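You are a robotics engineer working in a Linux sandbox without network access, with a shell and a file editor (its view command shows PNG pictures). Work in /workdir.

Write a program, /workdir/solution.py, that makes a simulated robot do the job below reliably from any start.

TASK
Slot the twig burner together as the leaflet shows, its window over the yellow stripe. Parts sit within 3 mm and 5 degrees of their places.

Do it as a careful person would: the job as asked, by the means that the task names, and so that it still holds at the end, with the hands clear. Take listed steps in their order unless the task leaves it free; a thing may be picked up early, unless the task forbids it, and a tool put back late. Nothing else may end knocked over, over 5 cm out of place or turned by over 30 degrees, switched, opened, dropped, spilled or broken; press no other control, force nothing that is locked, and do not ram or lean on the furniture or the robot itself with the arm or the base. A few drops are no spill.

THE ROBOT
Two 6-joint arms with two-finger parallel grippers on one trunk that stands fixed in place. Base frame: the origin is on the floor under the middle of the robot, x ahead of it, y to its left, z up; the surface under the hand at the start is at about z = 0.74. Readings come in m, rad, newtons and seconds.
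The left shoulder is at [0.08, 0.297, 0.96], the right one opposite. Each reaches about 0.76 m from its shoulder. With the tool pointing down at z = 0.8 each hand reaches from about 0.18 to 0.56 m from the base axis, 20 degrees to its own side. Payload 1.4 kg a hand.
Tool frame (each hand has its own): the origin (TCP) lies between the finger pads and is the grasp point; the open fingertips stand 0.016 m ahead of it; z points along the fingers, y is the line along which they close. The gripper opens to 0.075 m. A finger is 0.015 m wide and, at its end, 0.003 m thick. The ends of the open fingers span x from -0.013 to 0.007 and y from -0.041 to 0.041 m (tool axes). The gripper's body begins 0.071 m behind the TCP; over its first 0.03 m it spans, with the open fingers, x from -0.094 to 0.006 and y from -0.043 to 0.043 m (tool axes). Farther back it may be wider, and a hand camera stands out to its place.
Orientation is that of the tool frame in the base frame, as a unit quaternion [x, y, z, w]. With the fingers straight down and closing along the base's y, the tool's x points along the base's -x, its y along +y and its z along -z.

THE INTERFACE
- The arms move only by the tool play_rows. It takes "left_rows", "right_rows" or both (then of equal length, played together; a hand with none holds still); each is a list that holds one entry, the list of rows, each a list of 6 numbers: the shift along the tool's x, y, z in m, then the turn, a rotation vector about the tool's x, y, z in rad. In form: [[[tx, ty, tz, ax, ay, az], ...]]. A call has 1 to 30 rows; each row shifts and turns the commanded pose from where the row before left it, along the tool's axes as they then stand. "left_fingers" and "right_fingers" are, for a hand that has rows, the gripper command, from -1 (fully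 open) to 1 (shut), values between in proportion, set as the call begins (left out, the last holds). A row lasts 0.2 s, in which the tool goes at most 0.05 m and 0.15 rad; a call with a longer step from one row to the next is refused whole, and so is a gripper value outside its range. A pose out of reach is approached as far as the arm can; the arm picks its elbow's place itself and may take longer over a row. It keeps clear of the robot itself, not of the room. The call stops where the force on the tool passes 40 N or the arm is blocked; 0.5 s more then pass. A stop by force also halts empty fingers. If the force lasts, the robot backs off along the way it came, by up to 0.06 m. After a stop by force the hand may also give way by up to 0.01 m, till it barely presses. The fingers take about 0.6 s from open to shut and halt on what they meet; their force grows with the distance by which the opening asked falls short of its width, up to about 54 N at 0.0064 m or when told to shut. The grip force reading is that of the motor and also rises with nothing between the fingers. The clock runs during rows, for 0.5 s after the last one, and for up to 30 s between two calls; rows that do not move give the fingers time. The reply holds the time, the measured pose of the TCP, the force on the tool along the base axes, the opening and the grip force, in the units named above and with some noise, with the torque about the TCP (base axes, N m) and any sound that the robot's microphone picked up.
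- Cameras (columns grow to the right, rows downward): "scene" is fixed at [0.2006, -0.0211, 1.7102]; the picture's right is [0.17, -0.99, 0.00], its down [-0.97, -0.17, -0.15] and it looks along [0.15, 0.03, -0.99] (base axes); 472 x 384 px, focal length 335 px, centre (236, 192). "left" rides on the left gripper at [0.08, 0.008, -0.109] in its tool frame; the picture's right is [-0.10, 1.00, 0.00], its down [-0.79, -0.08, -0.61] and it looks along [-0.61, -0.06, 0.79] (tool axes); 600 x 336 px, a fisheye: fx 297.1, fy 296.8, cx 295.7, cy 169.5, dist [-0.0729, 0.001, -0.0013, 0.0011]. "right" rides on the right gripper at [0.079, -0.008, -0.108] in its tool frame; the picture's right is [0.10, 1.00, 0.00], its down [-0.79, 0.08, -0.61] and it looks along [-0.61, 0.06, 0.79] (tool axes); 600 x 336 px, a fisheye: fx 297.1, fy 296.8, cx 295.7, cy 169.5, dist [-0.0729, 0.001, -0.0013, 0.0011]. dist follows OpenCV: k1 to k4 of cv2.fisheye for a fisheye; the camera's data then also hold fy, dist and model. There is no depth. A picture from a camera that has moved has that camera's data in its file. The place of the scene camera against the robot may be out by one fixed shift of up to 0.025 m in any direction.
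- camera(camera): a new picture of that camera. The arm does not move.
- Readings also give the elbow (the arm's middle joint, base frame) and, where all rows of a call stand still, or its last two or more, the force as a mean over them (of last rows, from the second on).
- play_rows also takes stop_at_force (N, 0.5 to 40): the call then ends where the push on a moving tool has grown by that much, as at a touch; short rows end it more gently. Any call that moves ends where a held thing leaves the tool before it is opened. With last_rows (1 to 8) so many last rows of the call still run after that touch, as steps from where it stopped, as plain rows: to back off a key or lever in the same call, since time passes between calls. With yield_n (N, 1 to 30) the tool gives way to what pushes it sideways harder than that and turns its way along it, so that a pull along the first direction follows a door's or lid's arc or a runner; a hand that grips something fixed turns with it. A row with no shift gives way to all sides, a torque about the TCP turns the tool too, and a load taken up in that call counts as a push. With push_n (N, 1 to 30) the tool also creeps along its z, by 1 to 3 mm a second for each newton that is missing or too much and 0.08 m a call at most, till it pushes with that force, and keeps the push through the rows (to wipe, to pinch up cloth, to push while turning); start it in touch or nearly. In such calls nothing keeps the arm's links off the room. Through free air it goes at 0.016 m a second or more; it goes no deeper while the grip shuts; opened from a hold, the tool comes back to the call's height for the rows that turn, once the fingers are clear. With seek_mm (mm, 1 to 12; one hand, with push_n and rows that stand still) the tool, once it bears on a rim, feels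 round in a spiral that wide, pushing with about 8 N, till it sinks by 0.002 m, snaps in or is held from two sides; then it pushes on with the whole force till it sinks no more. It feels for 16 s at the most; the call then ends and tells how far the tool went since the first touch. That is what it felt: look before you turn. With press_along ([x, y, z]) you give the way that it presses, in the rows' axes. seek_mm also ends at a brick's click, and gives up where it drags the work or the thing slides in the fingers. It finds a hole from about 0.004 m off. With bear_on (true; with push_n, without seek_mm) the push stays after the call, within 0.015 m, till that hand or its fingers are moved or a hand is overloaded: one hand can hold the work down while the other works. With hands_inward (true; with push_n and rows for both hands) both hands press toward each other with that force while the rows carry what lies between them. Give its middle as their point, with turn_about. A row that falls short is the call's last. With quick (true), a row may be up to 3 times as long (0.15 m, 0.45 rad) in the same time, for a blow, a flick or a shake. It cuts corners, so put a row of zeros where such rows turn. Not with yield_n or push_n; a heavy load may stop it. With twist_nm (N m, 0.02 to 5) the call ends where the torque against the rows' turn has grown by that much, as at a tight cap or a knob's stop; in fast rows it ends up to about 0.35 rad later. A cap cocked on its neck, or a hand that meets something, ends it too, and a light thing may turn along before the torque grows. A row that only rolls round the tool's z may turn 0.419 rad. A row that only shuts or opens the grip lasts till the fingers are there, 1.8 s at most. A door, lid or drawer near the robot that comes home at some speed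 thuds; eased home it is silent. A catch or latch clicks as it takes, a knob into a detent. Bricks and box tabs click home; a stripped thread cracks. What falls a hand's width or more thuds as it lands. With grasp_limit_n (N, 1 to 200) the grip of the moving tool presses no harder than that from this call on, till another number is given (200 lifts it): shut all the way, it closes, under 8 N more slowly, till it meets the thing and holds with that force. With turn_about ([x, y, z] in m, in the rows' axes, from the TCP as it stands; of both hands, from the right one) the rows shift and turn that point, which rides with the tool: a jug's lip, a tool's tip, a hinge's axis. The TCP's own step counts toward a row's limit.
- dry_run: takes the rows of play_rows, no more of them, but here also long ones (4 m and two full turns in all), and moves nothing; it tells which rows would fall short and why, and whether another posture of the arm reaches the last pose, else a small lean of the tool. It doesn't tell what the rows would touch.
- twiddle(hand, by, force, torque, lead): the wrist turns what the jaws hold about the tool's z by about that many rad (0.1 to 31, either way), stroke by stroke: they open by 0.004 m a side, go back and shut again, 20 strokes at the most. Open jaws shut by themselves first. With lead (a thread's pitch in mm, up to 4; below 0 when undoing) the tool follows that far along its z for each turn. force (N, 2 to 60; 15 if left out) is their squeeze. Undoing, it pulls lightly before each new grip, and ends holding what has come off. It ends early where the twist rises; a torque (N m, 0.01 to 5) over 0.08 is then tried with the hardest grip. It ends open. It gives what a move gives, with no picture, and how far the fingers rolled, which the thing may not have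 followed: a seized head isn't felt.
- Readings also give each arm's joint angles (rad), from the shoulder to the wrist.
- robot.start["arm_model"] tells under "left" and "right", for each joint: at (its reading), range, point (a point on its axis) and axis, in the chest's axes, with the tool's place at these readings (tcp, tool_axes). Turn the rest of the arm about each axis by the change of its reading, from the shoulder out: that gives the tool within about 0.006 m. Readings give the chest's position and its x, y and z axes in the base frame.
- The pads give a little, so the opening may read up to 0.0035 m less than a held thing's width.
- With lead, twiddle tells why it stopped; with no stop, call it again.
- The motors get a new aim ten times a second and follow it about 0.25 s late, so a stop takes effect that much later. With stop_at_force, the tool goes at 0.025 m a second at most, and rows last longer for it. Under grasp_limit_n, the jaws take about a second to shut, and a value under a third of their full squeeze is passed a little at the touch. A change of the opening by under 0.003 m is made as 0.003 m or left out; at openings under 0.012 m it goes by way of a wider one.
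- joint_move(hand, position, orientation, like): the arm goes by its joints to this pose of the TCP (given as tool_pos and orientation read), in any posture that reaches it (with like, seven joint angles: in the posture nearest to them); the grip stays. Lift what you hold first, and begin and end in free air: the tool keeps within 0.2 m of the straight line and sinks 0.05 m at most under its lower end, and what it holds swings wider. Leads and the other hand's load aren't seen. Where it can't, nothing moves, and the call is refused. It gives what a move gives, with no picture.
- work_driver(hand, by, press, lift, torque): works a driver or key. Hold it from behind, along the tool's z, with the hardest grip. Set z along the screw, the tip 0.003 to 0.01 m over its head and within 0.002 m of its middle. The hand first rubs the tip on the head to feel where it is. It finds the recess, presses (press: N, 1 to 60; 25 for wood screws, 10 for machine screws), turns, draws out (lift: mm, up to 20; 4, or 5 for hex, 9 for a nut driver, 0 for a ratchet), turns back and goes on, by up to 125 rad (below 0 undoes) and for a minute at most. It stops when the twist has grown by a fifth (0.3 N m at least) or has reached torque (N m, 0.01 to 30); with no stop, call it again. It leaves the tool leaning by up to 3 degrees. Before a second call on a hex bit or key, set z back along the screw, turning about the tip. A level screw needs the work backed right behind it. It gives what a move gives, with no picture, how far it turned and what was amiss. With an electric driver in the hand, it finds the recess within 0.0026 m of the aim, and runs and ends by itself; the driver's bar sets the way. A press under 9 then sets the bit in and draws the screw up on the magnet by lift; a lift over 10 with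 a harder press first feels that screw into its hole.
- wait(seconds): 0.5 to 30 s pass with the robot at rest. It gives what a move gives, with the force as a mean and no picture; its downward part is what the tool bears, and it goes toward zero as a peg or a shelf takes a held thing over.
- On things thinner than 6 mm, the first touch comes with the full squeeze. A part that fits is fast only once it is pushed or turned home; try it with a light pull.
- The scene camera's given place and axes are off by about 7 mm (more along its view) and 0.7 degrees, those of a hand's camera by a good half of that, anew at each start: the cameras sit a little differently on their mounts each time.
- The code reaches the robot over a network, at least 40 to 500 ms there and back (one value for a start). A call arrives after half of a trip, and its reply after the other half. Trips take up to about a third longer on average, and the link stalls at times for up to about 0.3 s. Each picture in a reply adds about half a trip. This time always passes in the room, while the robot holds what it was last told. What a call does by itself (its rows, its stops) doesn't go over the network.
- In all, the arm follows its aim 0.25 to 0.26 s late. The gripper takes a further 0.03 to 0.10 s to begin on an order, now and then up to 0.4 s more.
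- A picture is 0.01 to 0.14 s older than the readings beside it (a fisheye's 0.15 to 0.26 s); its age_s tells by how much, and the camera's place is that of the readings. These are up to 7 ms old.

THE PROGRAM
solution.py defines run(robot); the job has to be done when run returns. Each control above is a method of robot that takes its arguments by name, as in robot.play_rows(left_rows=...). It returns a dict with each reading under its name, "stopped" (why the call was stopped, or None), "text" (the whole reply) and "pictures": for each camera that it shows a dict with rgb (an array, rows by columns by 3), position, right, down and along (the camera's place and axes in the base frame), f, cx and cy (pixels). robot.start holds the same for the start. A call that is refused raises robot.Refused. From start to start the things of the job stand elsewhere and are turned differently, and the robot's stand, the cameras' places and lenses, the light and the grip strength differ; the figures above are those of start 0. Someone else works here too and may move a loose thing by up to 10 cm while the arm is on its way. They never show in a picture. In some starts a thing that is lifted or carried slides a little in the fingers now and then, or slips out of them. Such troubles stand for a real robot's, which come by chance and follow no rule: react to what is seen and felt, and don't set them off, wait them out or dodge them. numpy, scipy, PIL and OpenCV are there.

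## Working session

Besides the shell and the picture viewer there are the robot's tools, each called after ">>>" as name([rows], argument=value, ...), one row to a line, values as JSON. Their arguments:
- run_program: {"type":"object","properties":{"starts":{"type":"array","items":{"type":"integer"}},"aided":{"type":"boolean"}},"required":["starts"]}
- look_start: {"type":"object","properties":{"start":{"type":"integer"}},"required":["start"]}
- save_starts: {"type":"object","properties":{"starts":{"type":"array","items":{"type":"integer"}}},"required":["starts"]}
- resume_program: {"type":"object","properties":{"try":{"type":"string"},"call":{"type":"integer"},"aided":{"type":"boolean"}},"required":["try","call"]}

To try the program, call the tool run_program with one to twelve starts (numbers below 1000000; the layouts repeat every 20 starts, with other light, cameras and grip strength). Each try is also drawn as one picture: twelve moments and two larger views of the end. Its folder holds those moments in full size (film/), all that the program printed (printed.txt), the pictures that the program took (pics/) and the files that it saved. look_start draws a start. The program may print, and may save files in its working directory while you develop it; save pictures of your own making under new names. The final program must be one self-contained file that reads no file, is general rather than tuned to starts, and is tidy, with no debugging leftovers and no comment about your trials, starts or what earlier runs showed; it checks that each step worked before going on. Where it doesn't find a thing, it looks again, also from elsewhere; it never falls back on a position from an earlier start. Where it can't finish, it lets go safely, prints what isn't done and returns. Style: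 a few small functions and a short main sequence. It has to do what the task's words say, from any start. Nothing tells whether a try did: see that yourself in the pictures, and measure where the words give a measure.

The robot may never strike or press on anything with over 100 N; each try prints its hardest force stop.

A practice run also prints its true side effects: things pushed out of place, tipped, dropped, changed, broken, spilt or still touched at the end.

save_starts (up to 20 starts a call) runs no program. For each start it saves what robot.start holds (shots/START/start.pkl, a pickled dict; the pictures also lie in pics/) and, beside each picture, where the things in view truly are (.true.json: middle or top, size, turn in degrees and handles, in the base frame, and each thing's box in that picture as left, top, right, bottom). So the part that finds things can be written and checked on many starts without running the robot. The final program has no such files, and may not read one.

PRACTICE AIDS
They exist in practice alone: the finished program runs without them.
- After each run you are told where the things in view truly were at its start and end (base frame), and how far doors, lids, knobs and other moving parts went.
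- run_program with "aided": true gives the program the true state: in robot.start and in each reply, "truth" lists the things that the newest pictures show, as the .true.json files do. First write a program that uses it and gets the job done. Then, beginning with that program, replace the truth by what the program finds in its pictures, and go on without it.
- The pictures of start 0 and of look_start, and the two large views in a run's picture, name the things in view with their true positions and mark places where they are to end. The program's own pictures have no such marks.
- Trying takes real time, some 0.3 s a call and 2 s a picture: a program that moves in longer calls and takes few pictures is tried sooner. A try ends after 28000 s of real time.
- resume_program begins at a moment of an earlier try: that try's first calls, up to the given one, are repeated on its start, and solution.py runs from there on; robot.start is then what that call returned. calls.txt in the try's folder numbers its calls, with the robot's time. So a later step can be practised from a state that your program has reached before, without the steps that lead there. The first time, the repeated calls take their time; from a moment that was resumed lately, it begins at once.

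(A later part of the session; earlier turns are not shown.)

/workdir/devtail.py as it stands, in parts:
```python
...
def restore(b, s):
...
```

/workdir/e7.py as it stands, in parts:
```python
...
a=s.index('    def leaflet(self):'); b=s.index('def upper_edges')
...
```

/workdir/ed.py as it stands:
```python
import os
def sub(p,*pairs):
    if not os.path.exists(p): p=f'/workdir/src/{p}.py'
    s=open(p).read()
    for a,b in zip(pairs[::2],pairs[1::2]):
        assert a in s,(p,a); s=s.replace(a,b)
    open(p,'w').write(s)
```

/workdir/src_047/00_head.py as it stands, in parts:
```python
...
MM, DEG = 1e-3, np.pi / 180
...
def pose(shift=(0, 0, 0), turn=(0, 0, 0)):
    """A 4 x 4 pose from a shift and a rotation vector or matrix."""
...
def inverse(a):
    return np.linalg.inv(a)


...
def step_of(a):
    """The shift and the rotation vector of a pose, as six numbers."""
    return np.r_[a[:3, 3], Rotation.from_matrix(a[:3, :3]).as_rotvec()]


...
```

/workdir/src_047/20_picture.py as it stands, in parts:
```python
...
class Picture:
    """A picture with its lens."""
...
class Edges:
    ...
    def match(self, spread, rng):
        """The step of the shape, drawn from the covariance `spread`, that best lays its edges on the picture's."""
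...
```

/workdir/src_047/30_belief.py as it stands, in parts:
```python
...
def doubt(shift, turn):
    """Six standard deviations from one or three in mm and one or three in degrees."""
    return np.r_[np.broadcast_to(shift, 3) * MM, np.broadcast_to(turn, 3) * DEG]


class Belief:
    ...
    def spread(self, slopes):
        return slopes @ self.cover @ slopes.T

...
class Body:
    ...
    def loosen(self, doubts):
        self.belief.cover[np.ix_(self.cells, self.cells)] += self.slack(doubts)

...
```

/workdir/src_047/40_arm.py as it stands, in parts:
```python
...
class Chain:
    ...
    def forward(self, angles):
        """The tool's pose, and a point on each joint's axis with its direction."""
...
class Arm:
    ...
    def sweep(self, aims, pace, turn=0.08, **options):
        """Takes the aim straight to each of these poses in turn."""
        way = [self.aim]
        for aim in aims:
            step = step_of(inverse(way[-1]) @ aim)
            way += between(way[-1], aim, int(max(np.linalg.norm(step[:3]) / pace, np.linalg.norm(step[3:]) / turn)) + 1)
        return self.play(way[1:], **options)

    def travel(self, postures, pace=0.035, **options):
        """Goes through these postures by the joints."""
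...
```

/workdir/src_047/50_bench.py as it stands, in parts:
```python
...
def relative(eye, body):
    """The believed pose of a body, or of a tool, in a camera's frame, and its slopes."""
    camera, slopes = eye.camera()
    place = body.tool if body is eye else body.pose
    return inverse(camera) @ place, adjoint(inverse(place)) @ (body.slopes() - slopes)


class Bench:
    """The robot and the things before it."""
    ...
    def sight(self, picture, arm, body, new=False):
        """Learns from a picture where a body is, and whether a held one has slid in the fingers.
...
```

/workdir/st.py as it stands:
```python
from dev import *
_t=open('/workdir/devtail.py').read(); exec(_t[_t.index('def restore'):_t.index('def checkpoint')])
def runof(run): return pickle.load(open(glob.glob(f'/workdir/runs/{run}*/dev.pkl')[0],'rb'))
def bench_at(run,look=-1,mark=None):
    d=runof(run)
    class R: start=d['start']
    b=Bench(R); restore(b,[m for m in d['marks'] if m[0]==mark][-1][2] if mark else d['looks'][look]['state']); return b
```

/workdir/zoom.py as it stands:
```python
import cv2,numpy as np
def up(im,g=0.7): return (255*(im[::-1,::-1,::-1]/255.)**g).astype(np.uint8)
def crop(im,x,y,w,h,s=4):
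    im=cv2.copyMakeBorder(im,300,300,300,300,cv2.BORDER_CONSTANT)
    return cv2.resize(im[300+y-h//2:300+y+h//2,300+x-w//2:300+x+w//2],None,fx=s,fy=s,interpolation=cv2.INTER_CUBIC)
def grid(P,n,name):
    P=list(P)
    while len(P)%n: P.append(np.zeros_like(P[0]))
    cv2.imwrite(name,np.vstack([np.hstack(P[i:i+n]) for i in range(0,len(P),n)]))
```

```bash
cd /workdir && PYTHONPATH=. python3 - <<'E'
from ed import sub
sub('40_arm', '''JOINTS = [0, 1, 3, 4, 5, 6]
''', '''JOINTS = [0, 1, 3, 4, 5, 6]
GIVE = np.array([0, 0.8, 0.65, 5.3, 5.3, 0]) * DEG  # how far the joints yield to each N m of load
''', '''    def travel(self, postures, pace=0.035, **options):
        """Goes through these postures by the joints."""
        way, aims = [self.chain.solve(self.aim, self.angles)[0]] + list(postures), []
''', '''    def travel(self, postures, pace=0.035, **options):
        """Goes through these postures by the joints, aiming higher by as much as the load draws them down."""
        tools, points, axes = self.chain.forward(postures)
        torques = np.sum(axes * np.cross(tools[:, None, :3, 3] - points, -Z), 2) * (self.held.weight if self.held else 0)
        way, aims = [self.chain.solve(self.aim, self.angles)[0], *self.chain.clip(postures - GIVE * torques)], []
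''', '''        return self.sweep([self.chain.forward(np.clip(angles, *(self.chain.limits + (0.01, -0.01)).T))[0]], pace, **options)
''', '''        return self.sweep([self.chain.forward(self.chain.clip(angles))[0]], pace, **options)
''', '''    def solve(self, goals, near=None, bent=0):''', '''    def clip(self, angles):
        return np.clip(angles, self.limits[:, 0] + 0.01, self.limits[:, 1] - 0.01)

    def solve(self, goals, near=None, bent=0):''')
E
grep -n "travel(" src/*.py; sed -n 49,175p runs/047_start170/log.txt | cut -c1-220
```

```text
src/40_arm.py:170:    def travel(self, postures, pace=0.035, **options):
src/60_plan.py:89:        if arm.travel(way, pace=0.025 if arm.held else 0.04, rest=2, opening=opening):
  grip right (0, 30, 15, 11, 0.7, 0.1)

look 16 r | foot plate ok n169 q0.65 d8.7/0.4 | fire grate ok n257 q0.75 d4.1/0.2 
  grip right (0, 30, 0, 11, 0.9, 0.0)

look 17 r | fire grate ok n221 q0.79 d7.5/1.0 
look 18 r | fire grate ok n208 q0.81 d2.3/0.4 
look 19 r | fire grate ok n204 q0.77 d1.0/0.2 
  > gripped off [ 136.1 -257.    -4.6] [  0.1  -0.  -22.5] sd [1.4 1.5 0.5] [0.1 0.1 0.3] F [-0.1  0.2  0.5] w 0.0519 lag [0.9 0.1 1.9] tcp in part [-2.2 -1.1 31. ] call 51

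look 20 r | fire grate ok n201 q0.75 d3.5/3.6 
  > lifted off [ 139.3 -255.3   26.9] [  8.   -1.7 -23.5] sd [1.7 1.8 1.3] [0.3 0.3 0.3] F [ 0.4  0.2 -2.5] w 0.0517 lag [-10.8  -2.1 -17.5] tcp in part [-3.9 -0.5 28.5] call 54
  ! 55 play_rows stopped in row 4 (right hand): the held thing left the tool; the commanded pose is now the measured one
  * slip fire grate [ 620.1 -185.2  857.1]
== mark slip fire grate call 58

look 21 s 
  search scene fire grate 0.29 [ 580.  -172.5    0. ]

look 22 r 
  bearing right fire grate 0.56 0.66 242
| fire grate ok n279 q0.68 d0.7/0.1   grip right (0, 30, 0, 11, 1.4, 0.0)

look 23 r | foot plate ok n195 q0.67 d0.9/0.1 | fire grate ok n235 q0.80 d4.3/0.1 
  grip right (0, 30, 0, 11, 1.4, 0.0)

look 24 r | fire grate ok n213 q0.80 d4.4/0.4 
look 25 r | fire grate ok n208 q0.81 d1.1/0.1 
look 26 r | fire grate ok n203 q0.76 d0.7/0.1 
  > gripped off [ 140.9 -239.6   -4.6] [ 0.1 -0.1 -3.7] sd [1.2 1.5 0.4] [0.1 0.1 0.3] F [0.9 0.3 1. ] w 0.0525 lag [ 1.9 -1.4  1.6] tcp in part [ 0.2 -1.3 29.9] call 83

look 27 r | fire grate ok n203 q0.75 d2.9/4.6 
  > lifted off [ 144.4 -237.4   30.4] [ 6.8 -1.  -4.4] sd [1.6 1.7 1.4] [0.3 0.3 0.3] F [-1.7 -0.5 -1.2] w 0.0519 lag [-10.5  -3.9 -16.4] tcp in part [-1.6 -0.6 28.9] call 86

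look 28 r | foot plate ok n143 q0.66 d6.0/0.7 | fire grate ok n202 q0.73 d0.1/0.1 
== mark fit fire grate call 89

look 29 l | foot plate ok n244 q0.80 d1.2/0.3 | fire grate ok n176 q0.58 d0.4/0.0 
look 30 r | foot plate ok n143 q0.64 d0.2/0.1 | fire grate ok n203 q0.73 d0.0/0.0 
     [-3.  -3.  -3.5  5.   4. ] [-2.4 -3.7  1.9]
     [-3.  -3.  -3.9  5.   4.   0.   6. ] [-3.6 -2.4  2.1]
     [-3.  -3.  -4.3  5.   4.   0.  12. ] [-5.1  0.3  2.1]
     [-3.  -3.  -4.7  5.   4.   0.  18. ] [-6.5  4.   1.8]
     [-3.  -3.  -5.1  5.   4.   0.  24. ] [-6.  10.6  2. ]

look 31 r | foot plate ok n139 q0.66 d0.3/0.1 | fire grate ok n202 q0.65 d0.9/0.1 
  > missed off [ 3.9 -7.6 24.9] [-0.3  0.2  0.2] sd [0.4 0.2 0.2] [0.2 0.2 0.2] F [ 1.8  2.1 -1.4] w 0.0514 lag [-5.9 -3.4 -9. ] tcp in part [-1.4 -0.8 29.8] call 106

look 32 l | foot plate ok n256 q0.80 d0.2/0.1 | fire grate ok n179 q0.61 d0.3/0.0 
look 33 r | foot plate ok n138 q0.68 d0.2/0.1 | fire grate ok n202 q0.64 d0.0/0.0 
     [-3.  -3.  -3.5  5.   4. ] [-3.6 -3.5  1.4]
     [-3.  -3.  -3.9  5.   4.   0.   6. ] [-4.4 -1.7  0.7]
     [-3.  -3.  -4.3  5.   4.   0.  12. ] [-4.6  1.1  0.8]
     [-3.  -3.  -4.7  5.   4.   0.  18. ] [-5.2  6.3  0.9]

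look 34 r | foot plate ok n141 q0.66 d0.5/0.1 | fire grate ok n201 q0.74 d0.6/1.0 SLID0.60 
  > missed off [ 4.6 -4.4 25. ] [ 1.2  0.5 -0.1] sd [0.4 0.2 0.2] [0.2 0.2 0.2] F [-1.1 -0.8 -1.6] w 0.0514 lag [-4.5 -2.6 -9.4] tcp in part [-1.8 -0.8 30.1] call 120

look 35 l | foot plate ok n260 q0.79 d0.4/0.0 | fire grate ok n179 q0.60 d0.2/0.0 
look 36 r | foot plate ok n137 q0.67 d0.2/0.0 | fire grate ok n202 q0.74 d0.1/0.2 
     [-3.  -3.  -3.5  5.   4. ] [-3.6 -4.1  0.7]
     [-3.  -3.  -3.9  5.   4.   0.   6. ] [-4.2 -2.9  0.3]
     [-3.  -3.  -4.3  5.   4.   0.  12. ] [-5.3  0.9  0.4]
     [-3.  -3.  -4.7  5.   4.   0.  18. ] [-5.2  7.1  0.3]

look 37 r | foot plate ok n141 q0.67 d0.4/0.0 | fire grate ok n202 q0.72 d0.1/0.1 
  > missed off [ 4.7 -5.6 28.9] [0.4 0.1 0.1] sd [0.4 0.2 0.2] [0.2 0.2 0.2] F [-1.5 -1.6 -2.6] w 0.0514 lag [-5.  -3.3 -7.5] tcp in part [-1.8 -0.7 30.1] call 136

look 38 l | foot plate ok n262 q0.79 d0.3/0.0 | fire grate ok n177 q0.57 d0.2/0.0 
look 39 r | foot plate ok n140 q0.68 d0.3/0.0 | fire grate ok n201 q0.71 d0.0/0.0 
     [-3.  -3.  -3.5  5.   4. ] [-4.6 -4.9  0.7]
     [-3.  -3.  -3.9  5.   4.   0.   6. ] [-5.2 -2.3  0.5]
     [-3.  -3.  -4.3  5.   4.   0.  12. ] [-5.   0.7  0.1]
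     [-3.  -3.  -4.7  5.   4.   0.  18. ] [-5.2  5.2  0.3]

look 40 r | foot plate ok n132 q0.66 d0.1/0.0 | fire grate ok n201 q0.72 d0.0/0.1 
  > missed off [ 2.8 -3.  26.6] [0.2 0.2 0.1] sd [0.5 0.1 0.2] [0.1 0.2 0.2] F [-0.7 -0.6 -1.3] w 0.0514 lag [-4.9 -2.5 -7.9] tcp in part [-1.8 -0.7 30.1] call 151

look 41 l | foot plate ok n260 q0.79 d0.2/0.0 | fire grate ok n180 q0.59 d0.1/0.0 
look 42 r | foot plate ok n133 q0.66 d0.1/0.0 | fire grate ok n201 q0.71 d0.0/0.0 
     [-3.  -3.  -3.5  5.   4. ] [-4.9 -4.1  0.8]
     [-3.  -3.  -3.9  5.   4.   0.   6. ] [-5.3 -2.2  0.8]
     [-3.  -3.  -4.3  5.   4.   0.  12. ] [-5.6  0.6  0.3]
     [-3.  -3.  -4.7  5.   4.   0.  18. ] [-5.4  9.3  0.3]

look 43 r | foot plate ok n138 q0.65 d0.5/0.0 | fire grate ok n201 q0.71 d0.1/0.0 
  > missed off [ 5.7 -9.5 28.6] [ 0.1 -0.1  0. ] sd [0.4 0.1 0.2] [0.1 0.2 0.1] F [-1.6 -1.2 -2.6] w 0.0514 lag [-4.2 -2.6 -6.8] tcp in part [-1.7 -0.7 30. ] call 168
  * setback the fire grate does not go in

look 44 r | fire grate ok n201 q0.73 d0.1/0.1 
== mark fit fire grate call 171

look 45 l | foot plate ok n146 q0.80 d2.2/0.6 | fire grate ok n84 q0.69 d2.5/0.2 
look 46 r | fire grate ok n201 q0.75 d0.0/0.0 
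     steer rot (-0.2 0.6 -0.2) lag (8 4 15 / 1.8 -2.6 0.1) F (1.1 -0.2 -1.9) sg -1 -1 [0.  0.  2.5] [1.4 0.8 1.4]
     lower rot (0.3 -0.7 0.1) lag (7 2 10 / 1.5 -2.1 0.0) F (0.7 0.5 -2.6) sg -1 -1 [ 0.   0.  -5.5  0. ] [-2.4 -1.4 -0.5]
     lower rot (0.1 -0.2 0.3) lag (6 3 7 / 1.5 -1.9 -0.2) F (-0.2 -0.6 -0.8) sg -1 -1 [ 0.   0.  -5.5  0. ] [-0.5  0.3 -2.7]
     lower rot (0.5 -0.4 -0.1) lag (5 1 6 / 1.0 -1.5 -0.2) F (-0.2 -0.4 -1.6) sg -1 -1 [ 0.  0. -6.  0.] [-0.8 -1.5 -4.3]

look 47 r | fire grate ok n201 q0.73 d0.1/0.1 
look 48 l | foot plate ok n145 q0.81 d0.3/0.1 | fire grate ok n84 q0.71 d4.1/5.2 SLID0.49 
  > tried off [ 135.3 -256.2   -0.6] [  1.6   4.7 -22.4] sd [6.9 1.2 0.7] [0.3 0.5 0.4] F [ 3.   1.5 -1.8] w 0.0514 lag [-4.1  1.2 -4.6] tcp in part [-2.2 -0.4 26.4] call 186

look 49 r | fire grate ok n201 q0.76 d4.2/5.3 SLID0.45 
  > missed off [ 135.6 -258.3   11.9] [ -0.4  -4.2 -22.9] sd [1.6 1.5 1.1] [0.3 0.2 0.3] F [ 0.9  0.4 -2.1] w 0.0514 lag [ -6.7  -0.4 -15.5] tcp in part [-1.8 -0.5 30.1] call 189

look 50 l | foot plate ok n145 q0.80 d0.2/0.0 | fire grate ok n84 q0.70 d5.1/6.6 SLID0.50 
look 51 r | fire grate ok n201 q0.75 d5.1/6.6 SLID0.46 
     steer rot (-0.2 0.2 0.0) lag (7 3 9 / 1.3 -2.1 0.2) F (-0.5 -0.6 -1.8) sg -1 -1 [0.  0.  2.5] [0.2 0.2 2.4]
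     lower rot (0.4 -0.6 0.1) lag (5 1 7 / 1.0 -1.7 0.1) F (0.8 0.8 -1.8) sg -1 -1 [ 0.   0.  -5.5  0. ] [-2.7 -1.7 -2.6]
     lower rot (-0.1 -0.1 0.3) lag (5 2 7 / 1.1 -1.5 -0.2) F (-2.2 -1.8 -1.2) sg -1 -1 [ 0.  0. -6.  0.] [-0.1  0.6 -6.5]

look 52 r | fire grate ok n201 q0.76 d0.0/0.1 
look 53 l | foot plate ok n145 q0.81 d0.2/0.1 | fire grate ok n84 q0.72 d4.7/5.0 SLID0.52 
  > tried off [ 134.1 -256.7   -1. ] [  1.    4.9 -22.1] sd [6.5 1.2 0.6] [0.3 0.5 0.4] F [-0.7 -0.9  0.6] w 0.0514 lag [-3.3  0.7 -4.3] tcp in part [-2.1 -0.3 25.9] call 204

look 54 r | fire grate ok n201 q0.76 d4.5/5.1 SLID0.42 
  > missed off [ 136.4 -260.3   11.6] [ -1.1  -3.9 -22.7] sd [1.7 1.4 1.2] [0.3 0.2 0.3] F [ 1.9 -0.2 -2.4] w 0.0514 lag [ -6.9  -0.9 -15.5] tcp in part [-1.7 -0.4 30.1] call 207

look 55 l | foot plate ok n145 q0.81 d0.2/0.0 | fire grate ok n84 q0.73 d4.7/6.7 SLID0.47 
look 56 r | fire grate ok n201 q0.75 d4.7/6.8 SLID0.45 
     steer rot (-0.4 0.4 -0.0) lag (9 5 15 / 1.8 -2.7 -0.3) F (0.2 -0.7 -2.7) sg -1 -1 [0.  0.  2.5] [2.2 2.  0.3]
     lower rot (0.6 -0.8 -0.3) lag (7 3 9 / 1.3 -2.0 -0.1) F (0.9 0.3 -1.8) sg -1 -1 [ 0.   0.  -5.5  0. ] [-3.1 -2.6  1.1]
     lower rot (0.4 -0.4 -0.3) lag (6 3 6 / 1.0 -1.6 0.2) F (0.3 0.3 -3.1) sg -1 -1 [ 0.   0.  -5.5  0. ] [-0.8 -0.8 -2.3]
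     lower rot (-0.2 0.1 0.2) lag (6 2 6 / 1.1 -1.6 0.1) F (-1.2 -1.4 -1.3) sg -1 -1 [ 0.  0. -6.  0.] [ 0.7  0.5 -6.4]

look 57 r | fire grate ok n201 q0.75 d0.1/0.1 
```

```bash
cd /workdir && python3 show.py 047_start170 26 27 29 48 s=3 w=300 h=220 n=2 at="fire grate" || cat show.py
```

```text
(no output)
```

View /workdir/view/a.png

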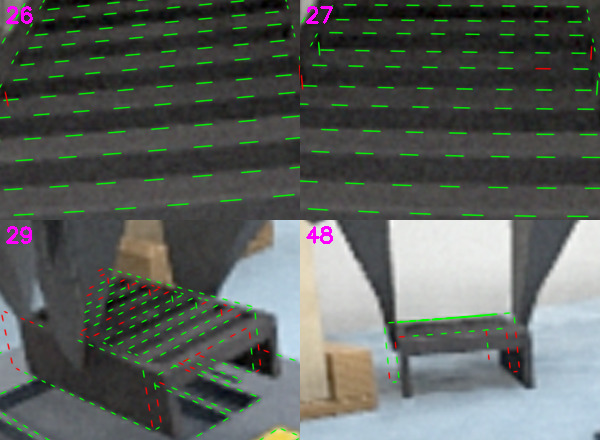

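```bash
cd /workdir && python3 show.py 047_start170 22 23 24 27 s=1.6 n=2 2>&1 | tail -3; cat show.py
```

```text
"""show.py TRY looks... : overlays"""
import sys,glob,pickle,cv2,numpy as np
from zoom import grid
d=pickle.load(open(glob.glob(f'/workdir/runs/{sys.argv[1]}*/dev.pkl')[0],'rb')); out=[]
opt=dict(a.split('=') for a in sys.argv[2:] if '=' in a); s=float(opt.get('s',1.5)); raw='raw' in opt
for i in [int(a) for a in sys.argv[2:] if '=' not in a]:
    L=d['looks'][i]; im=(255*(L['data']['rgb'][:,:,::-1]/255.)**float(opt.get('g',.7))).astype(np.uint8); im=cv2.resize(im,None,fx=s,fy=s,interpolation=cv2.INTER_CUBIC); c=None
    for name,r,px,al,sh in L['seen']:
        if opt.get('at','?') in name: c=px.mean(0)
        for p,a,w in zip(px,al,sh):
            if not raw: cv2.line(im,tuple(int(v) for v in ((p-.4*a+.5)*s-.5)*16),tuple(int(v) for v in ((p+.4*a+.5)*s-.5)*16),((0,255,0) if r else (0,255,255)) if w>.4 else (0,0,255),1,cv2.LINE_AA,4)
    if 'at' in opt:
        c=(300,168) if c is None else c; w,h=int(opt.get('w',800)),int(opt.get('h',640)); im=cv2.copyMakeBorder(im,h,h,w,w,0); x,y=int(c[0]*s+w/2),int(c[1]*s+h/2); im=im[y:y+h,x:x+w]
    im=np.ascontiguousarray(im[::-1,::-1]) if 'dist' in L['data'] else im; cv2.putText(im,str(i),(5,22),0,.7,(255,0,255),2); out.append(im)
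grid(out,int(opt.get('n',2)),'/workdir/view/a.png')
```

View /workdir/view/a.png

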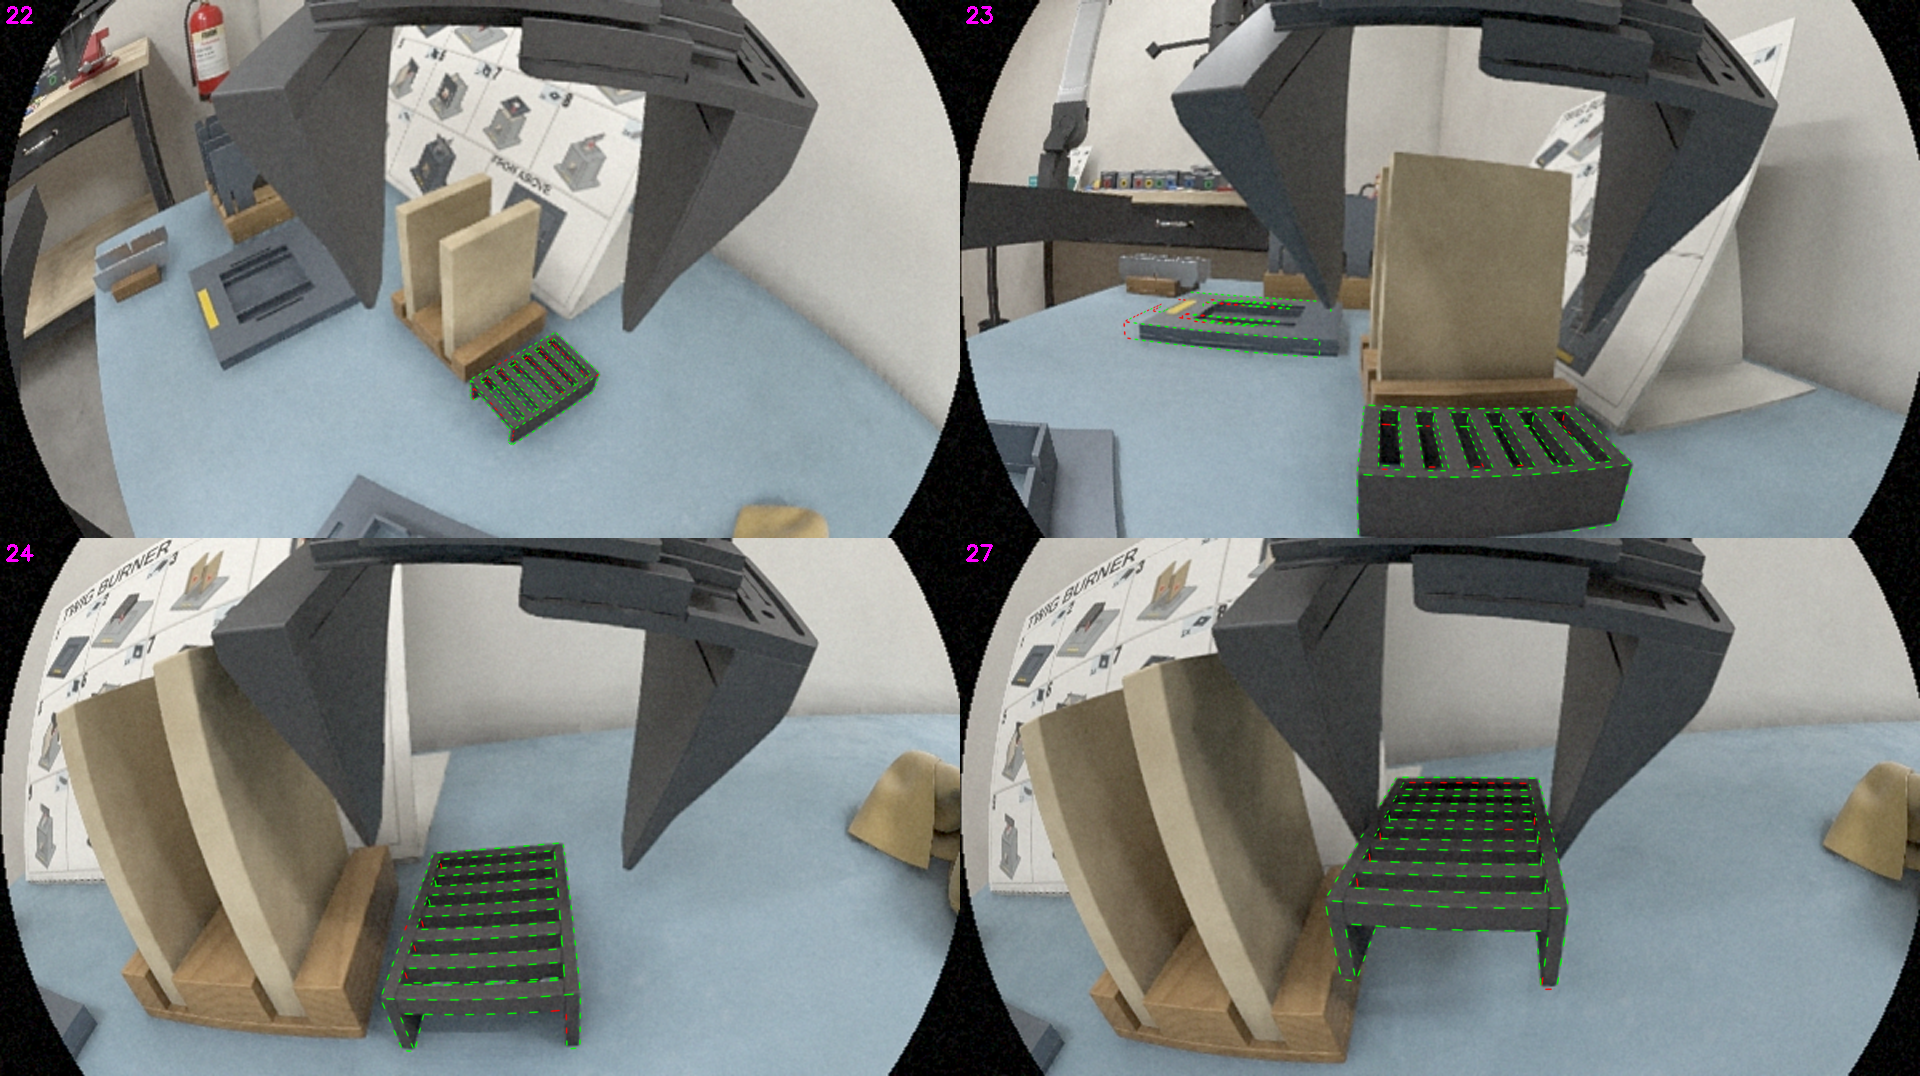

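```bash
cd /workdir && sed -n 1,48p runs/047_start170/log.txt | grep -v '^$' | cut -c1-330; python3 show.py 047_start170 15 16 28 30 s=1.6 n=2
```

```text
| fingers ok n110 q0.79 d6.2/0.3 | fingers ok n110 q0.75 d7.4/0.3 
look 0 s 
look 1 s 
  search scene foot plate 0.7 [447.5  82.5  -0. ]
look 2 l 
  bearing left foot plate 0.48 0.76 357
| foot plate ok n278 q0.82 d0.4/0.8 
look 3 r 
  bearing right foot plate 0.46 0.76 207
| foot plate ok n194 q0.77 d0.8/0.2 
look 4 s 
  search scene flue top 0.58 [ 420. -230.   25.]
  search scene liner comb 0.46 [595.  -82.5  -0. ]
  search scene plate comb 0.45 [512.5 237.5   5. ]
  search scene bar comb 0.35 [ 615.  -392.5  -65. ]
  search scene fire grate 0.39 [ 567.5 -182.5  -25. ]
look 5 r 
  bearing right flue top 0.55 0.74 310
| flue top ok n350 q0.73 d0.2/0.4 
look 6 r 
  bearing right liner comb 0.25 0.75 154
| liner comb ok n71 q0.68 d0.2/0.2 
look 7 l 
  bearing left plate comb 0.47 0.7 698
| plate comb ok n199 q0.74 d0.4/0.1 
look 8 r 
  bearing right bar comb 0.11 0.37 176
look 9 r 
  bearing right fire grate 0.62 0.7 233
| fire grate ok n277 q0.69 d0.3/0.0 
look 10 s 
  search scene bar comb 0.38 [ 535. -385.  -65.]
look 11 r 
  bearing right bar comb 0.16 0.38 208
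look 12 l 
  search left bar comb 0.65 [330.  207.5  -5. ]
look 13 l 
  bearing left bar comb 0.66 0.76 209
| bar comb ok n92 q0.77 d0.3/0.1 
look 14 l | foot plate ok n255 q0.79 d4.7/0.4 | fingers ok n110 q0.79 d0.0/0.1 | liner comb ok n50 q0.74 d9.1/0.7 | plate comb ok n213 q0.78 d0.8/0.1 | bar comb ok n70 q0.76 d1.0/0.0 | flue top ok n201 q0.63 d1.1/0.2 | fire grate ok n142 q0.56 d3.4/0.1 | right liner ok n34 q0.83 d0.2/0.0 | right side plate NO n28 q0.48 d0.0/0.0 
look 15 r | foot plate ok n275 q0.78 d4.0/0.7 | fingers ok n110 q0.73 d0.0/0.0 | liner comb ok n118 q0.65 d1.7/0.3 | plate comb ok n156 q0.79 d1.0/0.1 | bar comb ok n58 q0.86 d0.1/0.0 | flue top ok n361 q0.73 d2.5/0.2 | fire grate ok n243 q0.55 d0.7/0.1 | left liner ok n57 q0.82 d0.6/0.1 | right liner ok n67 q0.83 d0.3/0.1 | rig
== mark pick fire grate call 32
```

View /workdir/view/a.png

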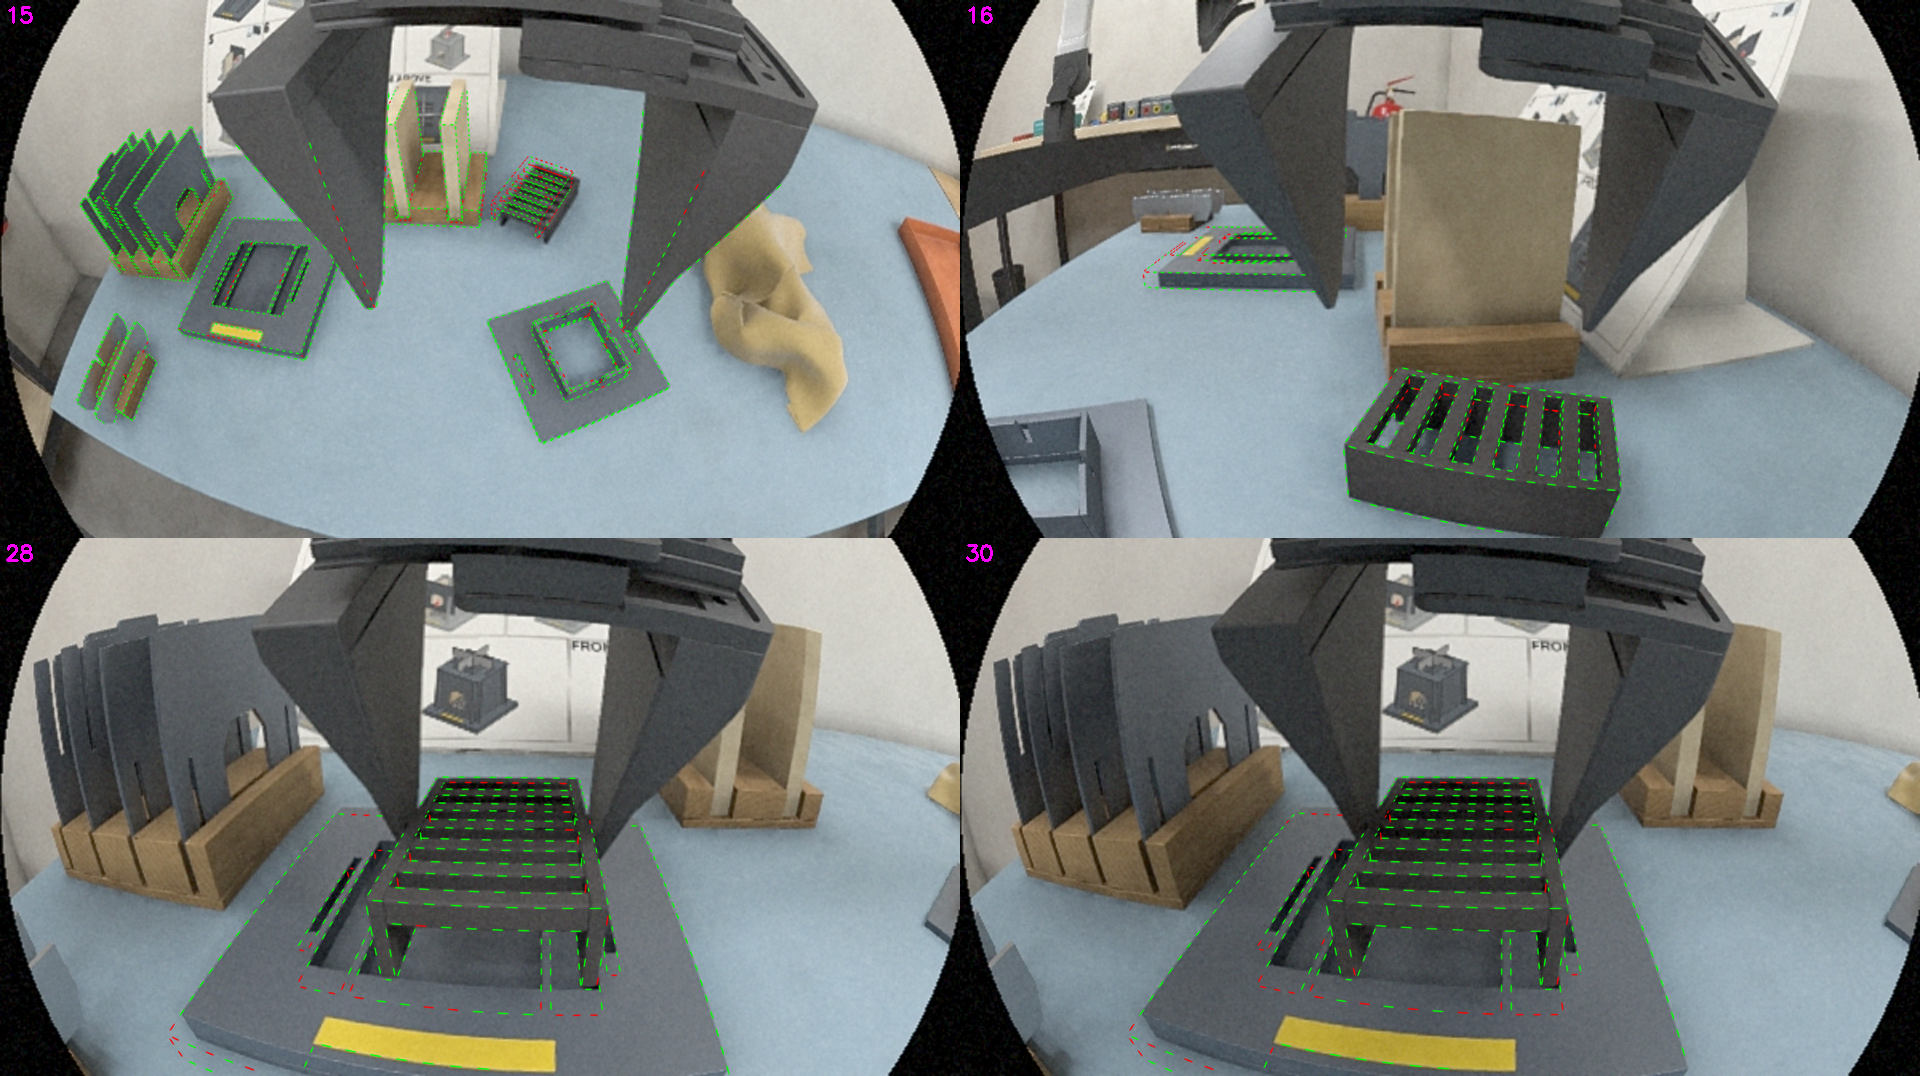

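```bash
cd /workdir && export OMP_NUM_THREADS=1 && cat > t48.py <<'E'
from st import *
import dev; dev.say=lambda *a:None
run='047_start170'; D=runof(run)
for i,name in ((9,'fire grate'),(14,'foot plate'),(14,'fire grate'),(15,'foot plate'),(15,'fire grate'),(16,'foot plate'),(16,'fire grate'),(17,'fire grate'),(23,'foot plate'),(28,'foot plate'),(29,'foot plate'),(29,'fire grate')):
    L=D['looks'][i]; b=bench_at(run,look=i); arm=[a for a in b.arms if a.side==L['side']][0]; pic=Picture(L['data'])
    body=[o for o in b.bodies if o.name==name][0]
    if body is not b.foot: b.sight(pic,arm,b.foot)
    place,slopes=relative(arm,body); sd=np.sqrt(np.diag(b.belief.spread(slopes)))/doubt(1,1)
    m=b.match(pic,arm,body); out=f'{i} {name} sd {sd} n{m.count} q{m.quality:.2f} {step_of(inverse(place)@m.place)/doubt(1,1)}'
    body.loosen(doubt((10,10,0),(0,0,3)))
    m=b.match(pic,arm,body); print(out,f'| wide n{m.count} q{m.quality:.2f} {step_of(inverse(place)@m.place)/doubt(1,1)}', body.pose[:2,3]*1e3)
E
python3 t48.py | sed 's/  */ /g'
```

```text
9 fire grate sd [15.78 15.66 1.55 0.22 0.28 8.8 ] n278 q0.68 [18.22 1.1 -4.33 0.03 0.41 0.85] | wide n278 q0.68 [18.21 1.09 -4.33 0.03 0.41 0.85] [ 578.59 -182.9 ]
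14 foot plate sd [3.23 2.74 1.84 0.4 0.41 0.35] n255 q0.79 [-4.45 -1.62 -0.46 -0.33 0.42 -0.04] | wide n255 q0.79 [-4.45 -1.61 -0.44 -0.25 0.38 0.01] [474.49 67.05]
14 fire grate sd [4.53 3.82 1.43 0.26 0.25 0.68] n151 q0.51 [-0.47 -5.91 -0.29 0.02 0.09 -0.45] | wide n151 q0.61 [ -8.25 -21.03 0.34 -0.02 -0.06 -4.2 ] [ 602.72 -188.95]
15 foot plate sd [2.59 2.24 2.35 0.32 0.37 0.36] n275 q0.78 [ 1.18 1.14 -5.13 -0.92 0.59 0.39] | wide n275 q0.77 [ 1.82 2.17 -6.49 -0.64 0.85 0.78] [474.96 69.37]
15 fire grate sd [1.09 1.26 1.19 0.19 0.24 0.38] n243 q0.60 [-2.76 2.24 -3.17 0.14 0.51 0.2 ] | wide n243 q0.75 [ -3.98 -10.01 -1.67 0.01 0.4 0.61] [ 601.45 -186.98]
16 foot plate sd [2.26 2.18 2.96 0.45 0.41 0.28] n169 q0.65 [-2.66 5.81 6.5 -0.2 0.45 0.27] | wide n158 q0.78 [ 4.7 17.41 3.33 0.35 0.26 0.1 ] [475.39 71.28]
16 fire grate sd [3.27 3.35 1.16 0.22 0.23 2.13] n257 q0.75 [ 3.84 -1.21 -1.14 0.09 0.02 0.11] | wide n257 q0.74 [ 3.84 -1.22 -1.14 0.08 0.01 0.11] [ 604.8 -185.56]
17 fire grate sd [2.2 2.25 1.27 0.32 0.33 1.09] n221 q0.79 [ 2.84 6.6 2.56 0.95 -0.69 -0.12] | wide n220 q0.79 [ 2.78 6.56 2.61 0.85 -0.68 -0.14] [ 607.99 -188.59]
23 foot plate sd [1.88 1.49 1.62 0.21 0.32 0.27] n195 q0.67 [-0.86 0.32 -0.77 -0.18 -0.07 0.1 ] | wide n185 q0.75 [ 9.55 5.32 -1.89 -0.12 -0.03 1.03] [475.9 70.33]
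28 foot plate sd [1.61 1.79 1.54 0.25 0.23 0.29] n143 q0.66 [-1.29 5.79 0.87 0.64 0.19 0.55] | wide n146 q0.83 [8.51 5.96 0.79 0.49 0.3 0.63] [475.63 69.98]
29 foot plate sd [2.92 2.16 2.62 0.31 0.48 0.56] n244 q0.80 [-0.17 -0.2 -1.34 -0.05 0.32 -0.12] | wide n244 q0.78 [-0.04 -0.3 -1.48 -0.05 0.36 -0.15] [475.51 69.69]
29 fire grate sd [0.91 0.74 0.48 0.27 0.25 0.27] n176 q0.58 [ 0.16 0.24 0.3 -0.09 0.07 0.02] | wide n189 q0.69 [-5.98 -3.07 -2.82 -0.5 -0.2 0.59] [470.6 56.66]
```

```bash
cd /workdir && export OMP_NUM_THREADS=1 OPENBLAS_NUM_THREADS=1 && cat > t49.py <<'E'
"""how often a wider search fits a standing thing better"""
from st import *
import dev; dev.say=lambda *a:None
tot=0
for d in sorted(glob.glob(f'runs/{sys.argv[2]}*'))[int(sys.argv[1])::2]:
    run=d.split('/')[1]; D=runof(run)
    class R: start=D['start']
    b=Bench(R)
    for i,L in enumerate(D['looks']):
        if L['side']=='scene' or not L['seen'] or L['call']<D['marks'][0][1]-4: continue
        pic=None
        for name,r,px,al,met in L['seen']:
            if name not in ('foot plate','liner comb','plate comb','bar comb','fire grate','flue top') or len(met)<=40 or met.mean()>.75: continue
            restore(b,L['state']); arm=[a for a in b.arms if a.side==L['side']][0]; pic=pic or Picture(L['data'])
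            body=[o for o in b.bodies if o.name==name][0]
            if body.holder or getattr(body,'berth',None): continue
            if body is not b.foot: b.sight(pic,arm,b.foot)
            m=b.match(pic,arm,body); body.loosen(doubt((10,10,0),(0,0,3))); w=b.match(pic,arm,body); tot+=1
            if w.quality>m.quality+.05: print(run,i,name,f'n{m.count} q{m.quality:.2f} | n{w.count} q{w.quality:.2f} +{w.quality-m.quality:.2f}',np.round(step_of(inverse(m.place)@w.place)/doubt(1,1)),flush=True)
print(tot)
E
(python3 t49.py 0 '04[567]' > /tmp/a0 & python3 t49.py 1 '04[567]' > /tmp/a1; wait); cat /tmp/a0 /tmp/a1 | sed 's/  */ /g' | sort
```

```text
045_start124 65 foot plate n45 q0.71 | n39 q0.77 +0.06 [-1. 0. 0. 0. -0. 0.]
045_start134 22 fire grate n216 q0.67 | n208 q0.74 +0.07 [-13. 0. -0. 0. 0. -0.]
045_start134 23 fire grate n208 q0.64 | n210 q0.74 +0.10 [-13. 0. -0. 0. 0. -0.]
045_start141 80 fire grate n269 q0.34 | n271 q0.40 +0.05 [-7. 1. 1. 0. 0. 4.]
046_start146 34 foot plate n46 q0.53 | n63 q0.65 +0.12 [ 6. 1. -1. -0. 0. -0.]
046_start146 35 foot plate n50 q0.63 | n65 q0.69 +0.06 [ 5. 0. -0. 0. -0. -1.]
046_start146 37 foot plate n44 q0.59 | n61 q0.65 +0.06 [ 6. 0. -0. -0. -0. 0.]
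046_start151 10 bar comb n60 q0.64 | n54 q0.73 +0.09 [-8. -0. 0. 0. 0. 0.]
047_start160 139 bar comb n2 q0.10 | n2 q0.71 +0.62 [-7. -8. -0. -0. -0. -2.]
047_start162 50 foot plate n42 q0.66 | n49 q0.71 +0.05 [ 6. -0. 0. -0. 0. 1.]
047_start166 25 foot plate n50 q0.59 | n62 q0.71 +0.12 [ 6. -0. 0. 0. 0. -0.]
047_start166 28 foot plate n53 q0.62 | n70 q0.73 +0.11 [ 6. 1. -0. -0. 0. -0.]
047_start167 10 flue top n153 q0.67 | n152 q0.73 +0.05 [-1. 8. 1. -0. -0. 1.]
047_start170 14 fire grate n151 q0.51 | n151 q0.61 +0.10 [ -8. -15. 1. -0. -0. -4.]
047_start170 14 flue top n200 q0.58 | n201 q0.73 +0.15 [-14. 0. 0. 0. 0. -1.]
047_start170 142 plate comb n242 q0.40 | n221 q0.79 +0.39 [ 4. -7. 2. 0. -0. -6.]
047_start170 15 fire grate n243 q0.59 | n243 q0.75 +0.16 [ -1. -12. 2. -0. -0. 0.]
047_start170 16 foot plate n169 q0.65 | n158 q0.78 +0.13 [ 7. 11. -3. 1. -0. -0.]
047_start170 23 foot plate n195 q0.67 | n185 q0.75 +0.08 [10. 5. -1. 0. 0. 1.]
047_start170 28 foot plate n143 q0.66 | n146 q0.83 +0.17 [10. 0. -0. -0. 0. 0.]
047_start170 30 foot plate n143 q0.64 | n149 q0.82 +0.18 [10. 0. -0. 0. 0. 0.]
047_start170 31 foot plate n139 q0.66 | n141 q0.82 +0.16 [10. -0. -0. 0. 0. 0.]
047_start170 33 foot plate n138 q0.68 | n140 q0.81 +0.13 [11. -0. -0. 0. 0. 0.]
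047_start170 34 foot plate n141 q0.66 | n142 q0.81 +0.15 [11. -0. -0. 0. 0. -0.]
047_start170 36 foot plate n137 q0.67 | n138 q0.83 +0.16 [11. -0. 0. 0. 0. -0.]
047_start170 37 foot plate n141 q0.67 | n132 q0.83 +0.16 [11. -0. -0. 0. 0. -0.]
047_start170 39 foot plate n140 q0.68 | n132 q0.84 +0.15 [11. -0. -0. 0. 0. 0.]
047_start170 40 foot plate n132 q0.66 | n142 q0.82 +0.16 [11. -0. -0. 0. 0. -0.]
047_start170 42 foot plate n133 q0.66 | n142 q0.83 +0.17 [11. -0. -0. 0. 0. -0.]
047_start170 43 foot plate n138 q0.65 | n137 q0.81 +0.16 [12. -0. -0. 0. 0. -0.]
047_start170 89 liner comb n51 q0.62 | n56 q0.76 +0.14 [10. -0. 0. 0. 0. 0.]
047_start170 90 liner comb n69 q0.62 | n77 q0.76 +0.14 [ 9. 0. -0. 0. 0. 0.]
047_start170 91 liner comb n43 q0.60 | n52 q0.72 +0.12 [11. 0. -0. 0. 0. -0.]
829
876
```

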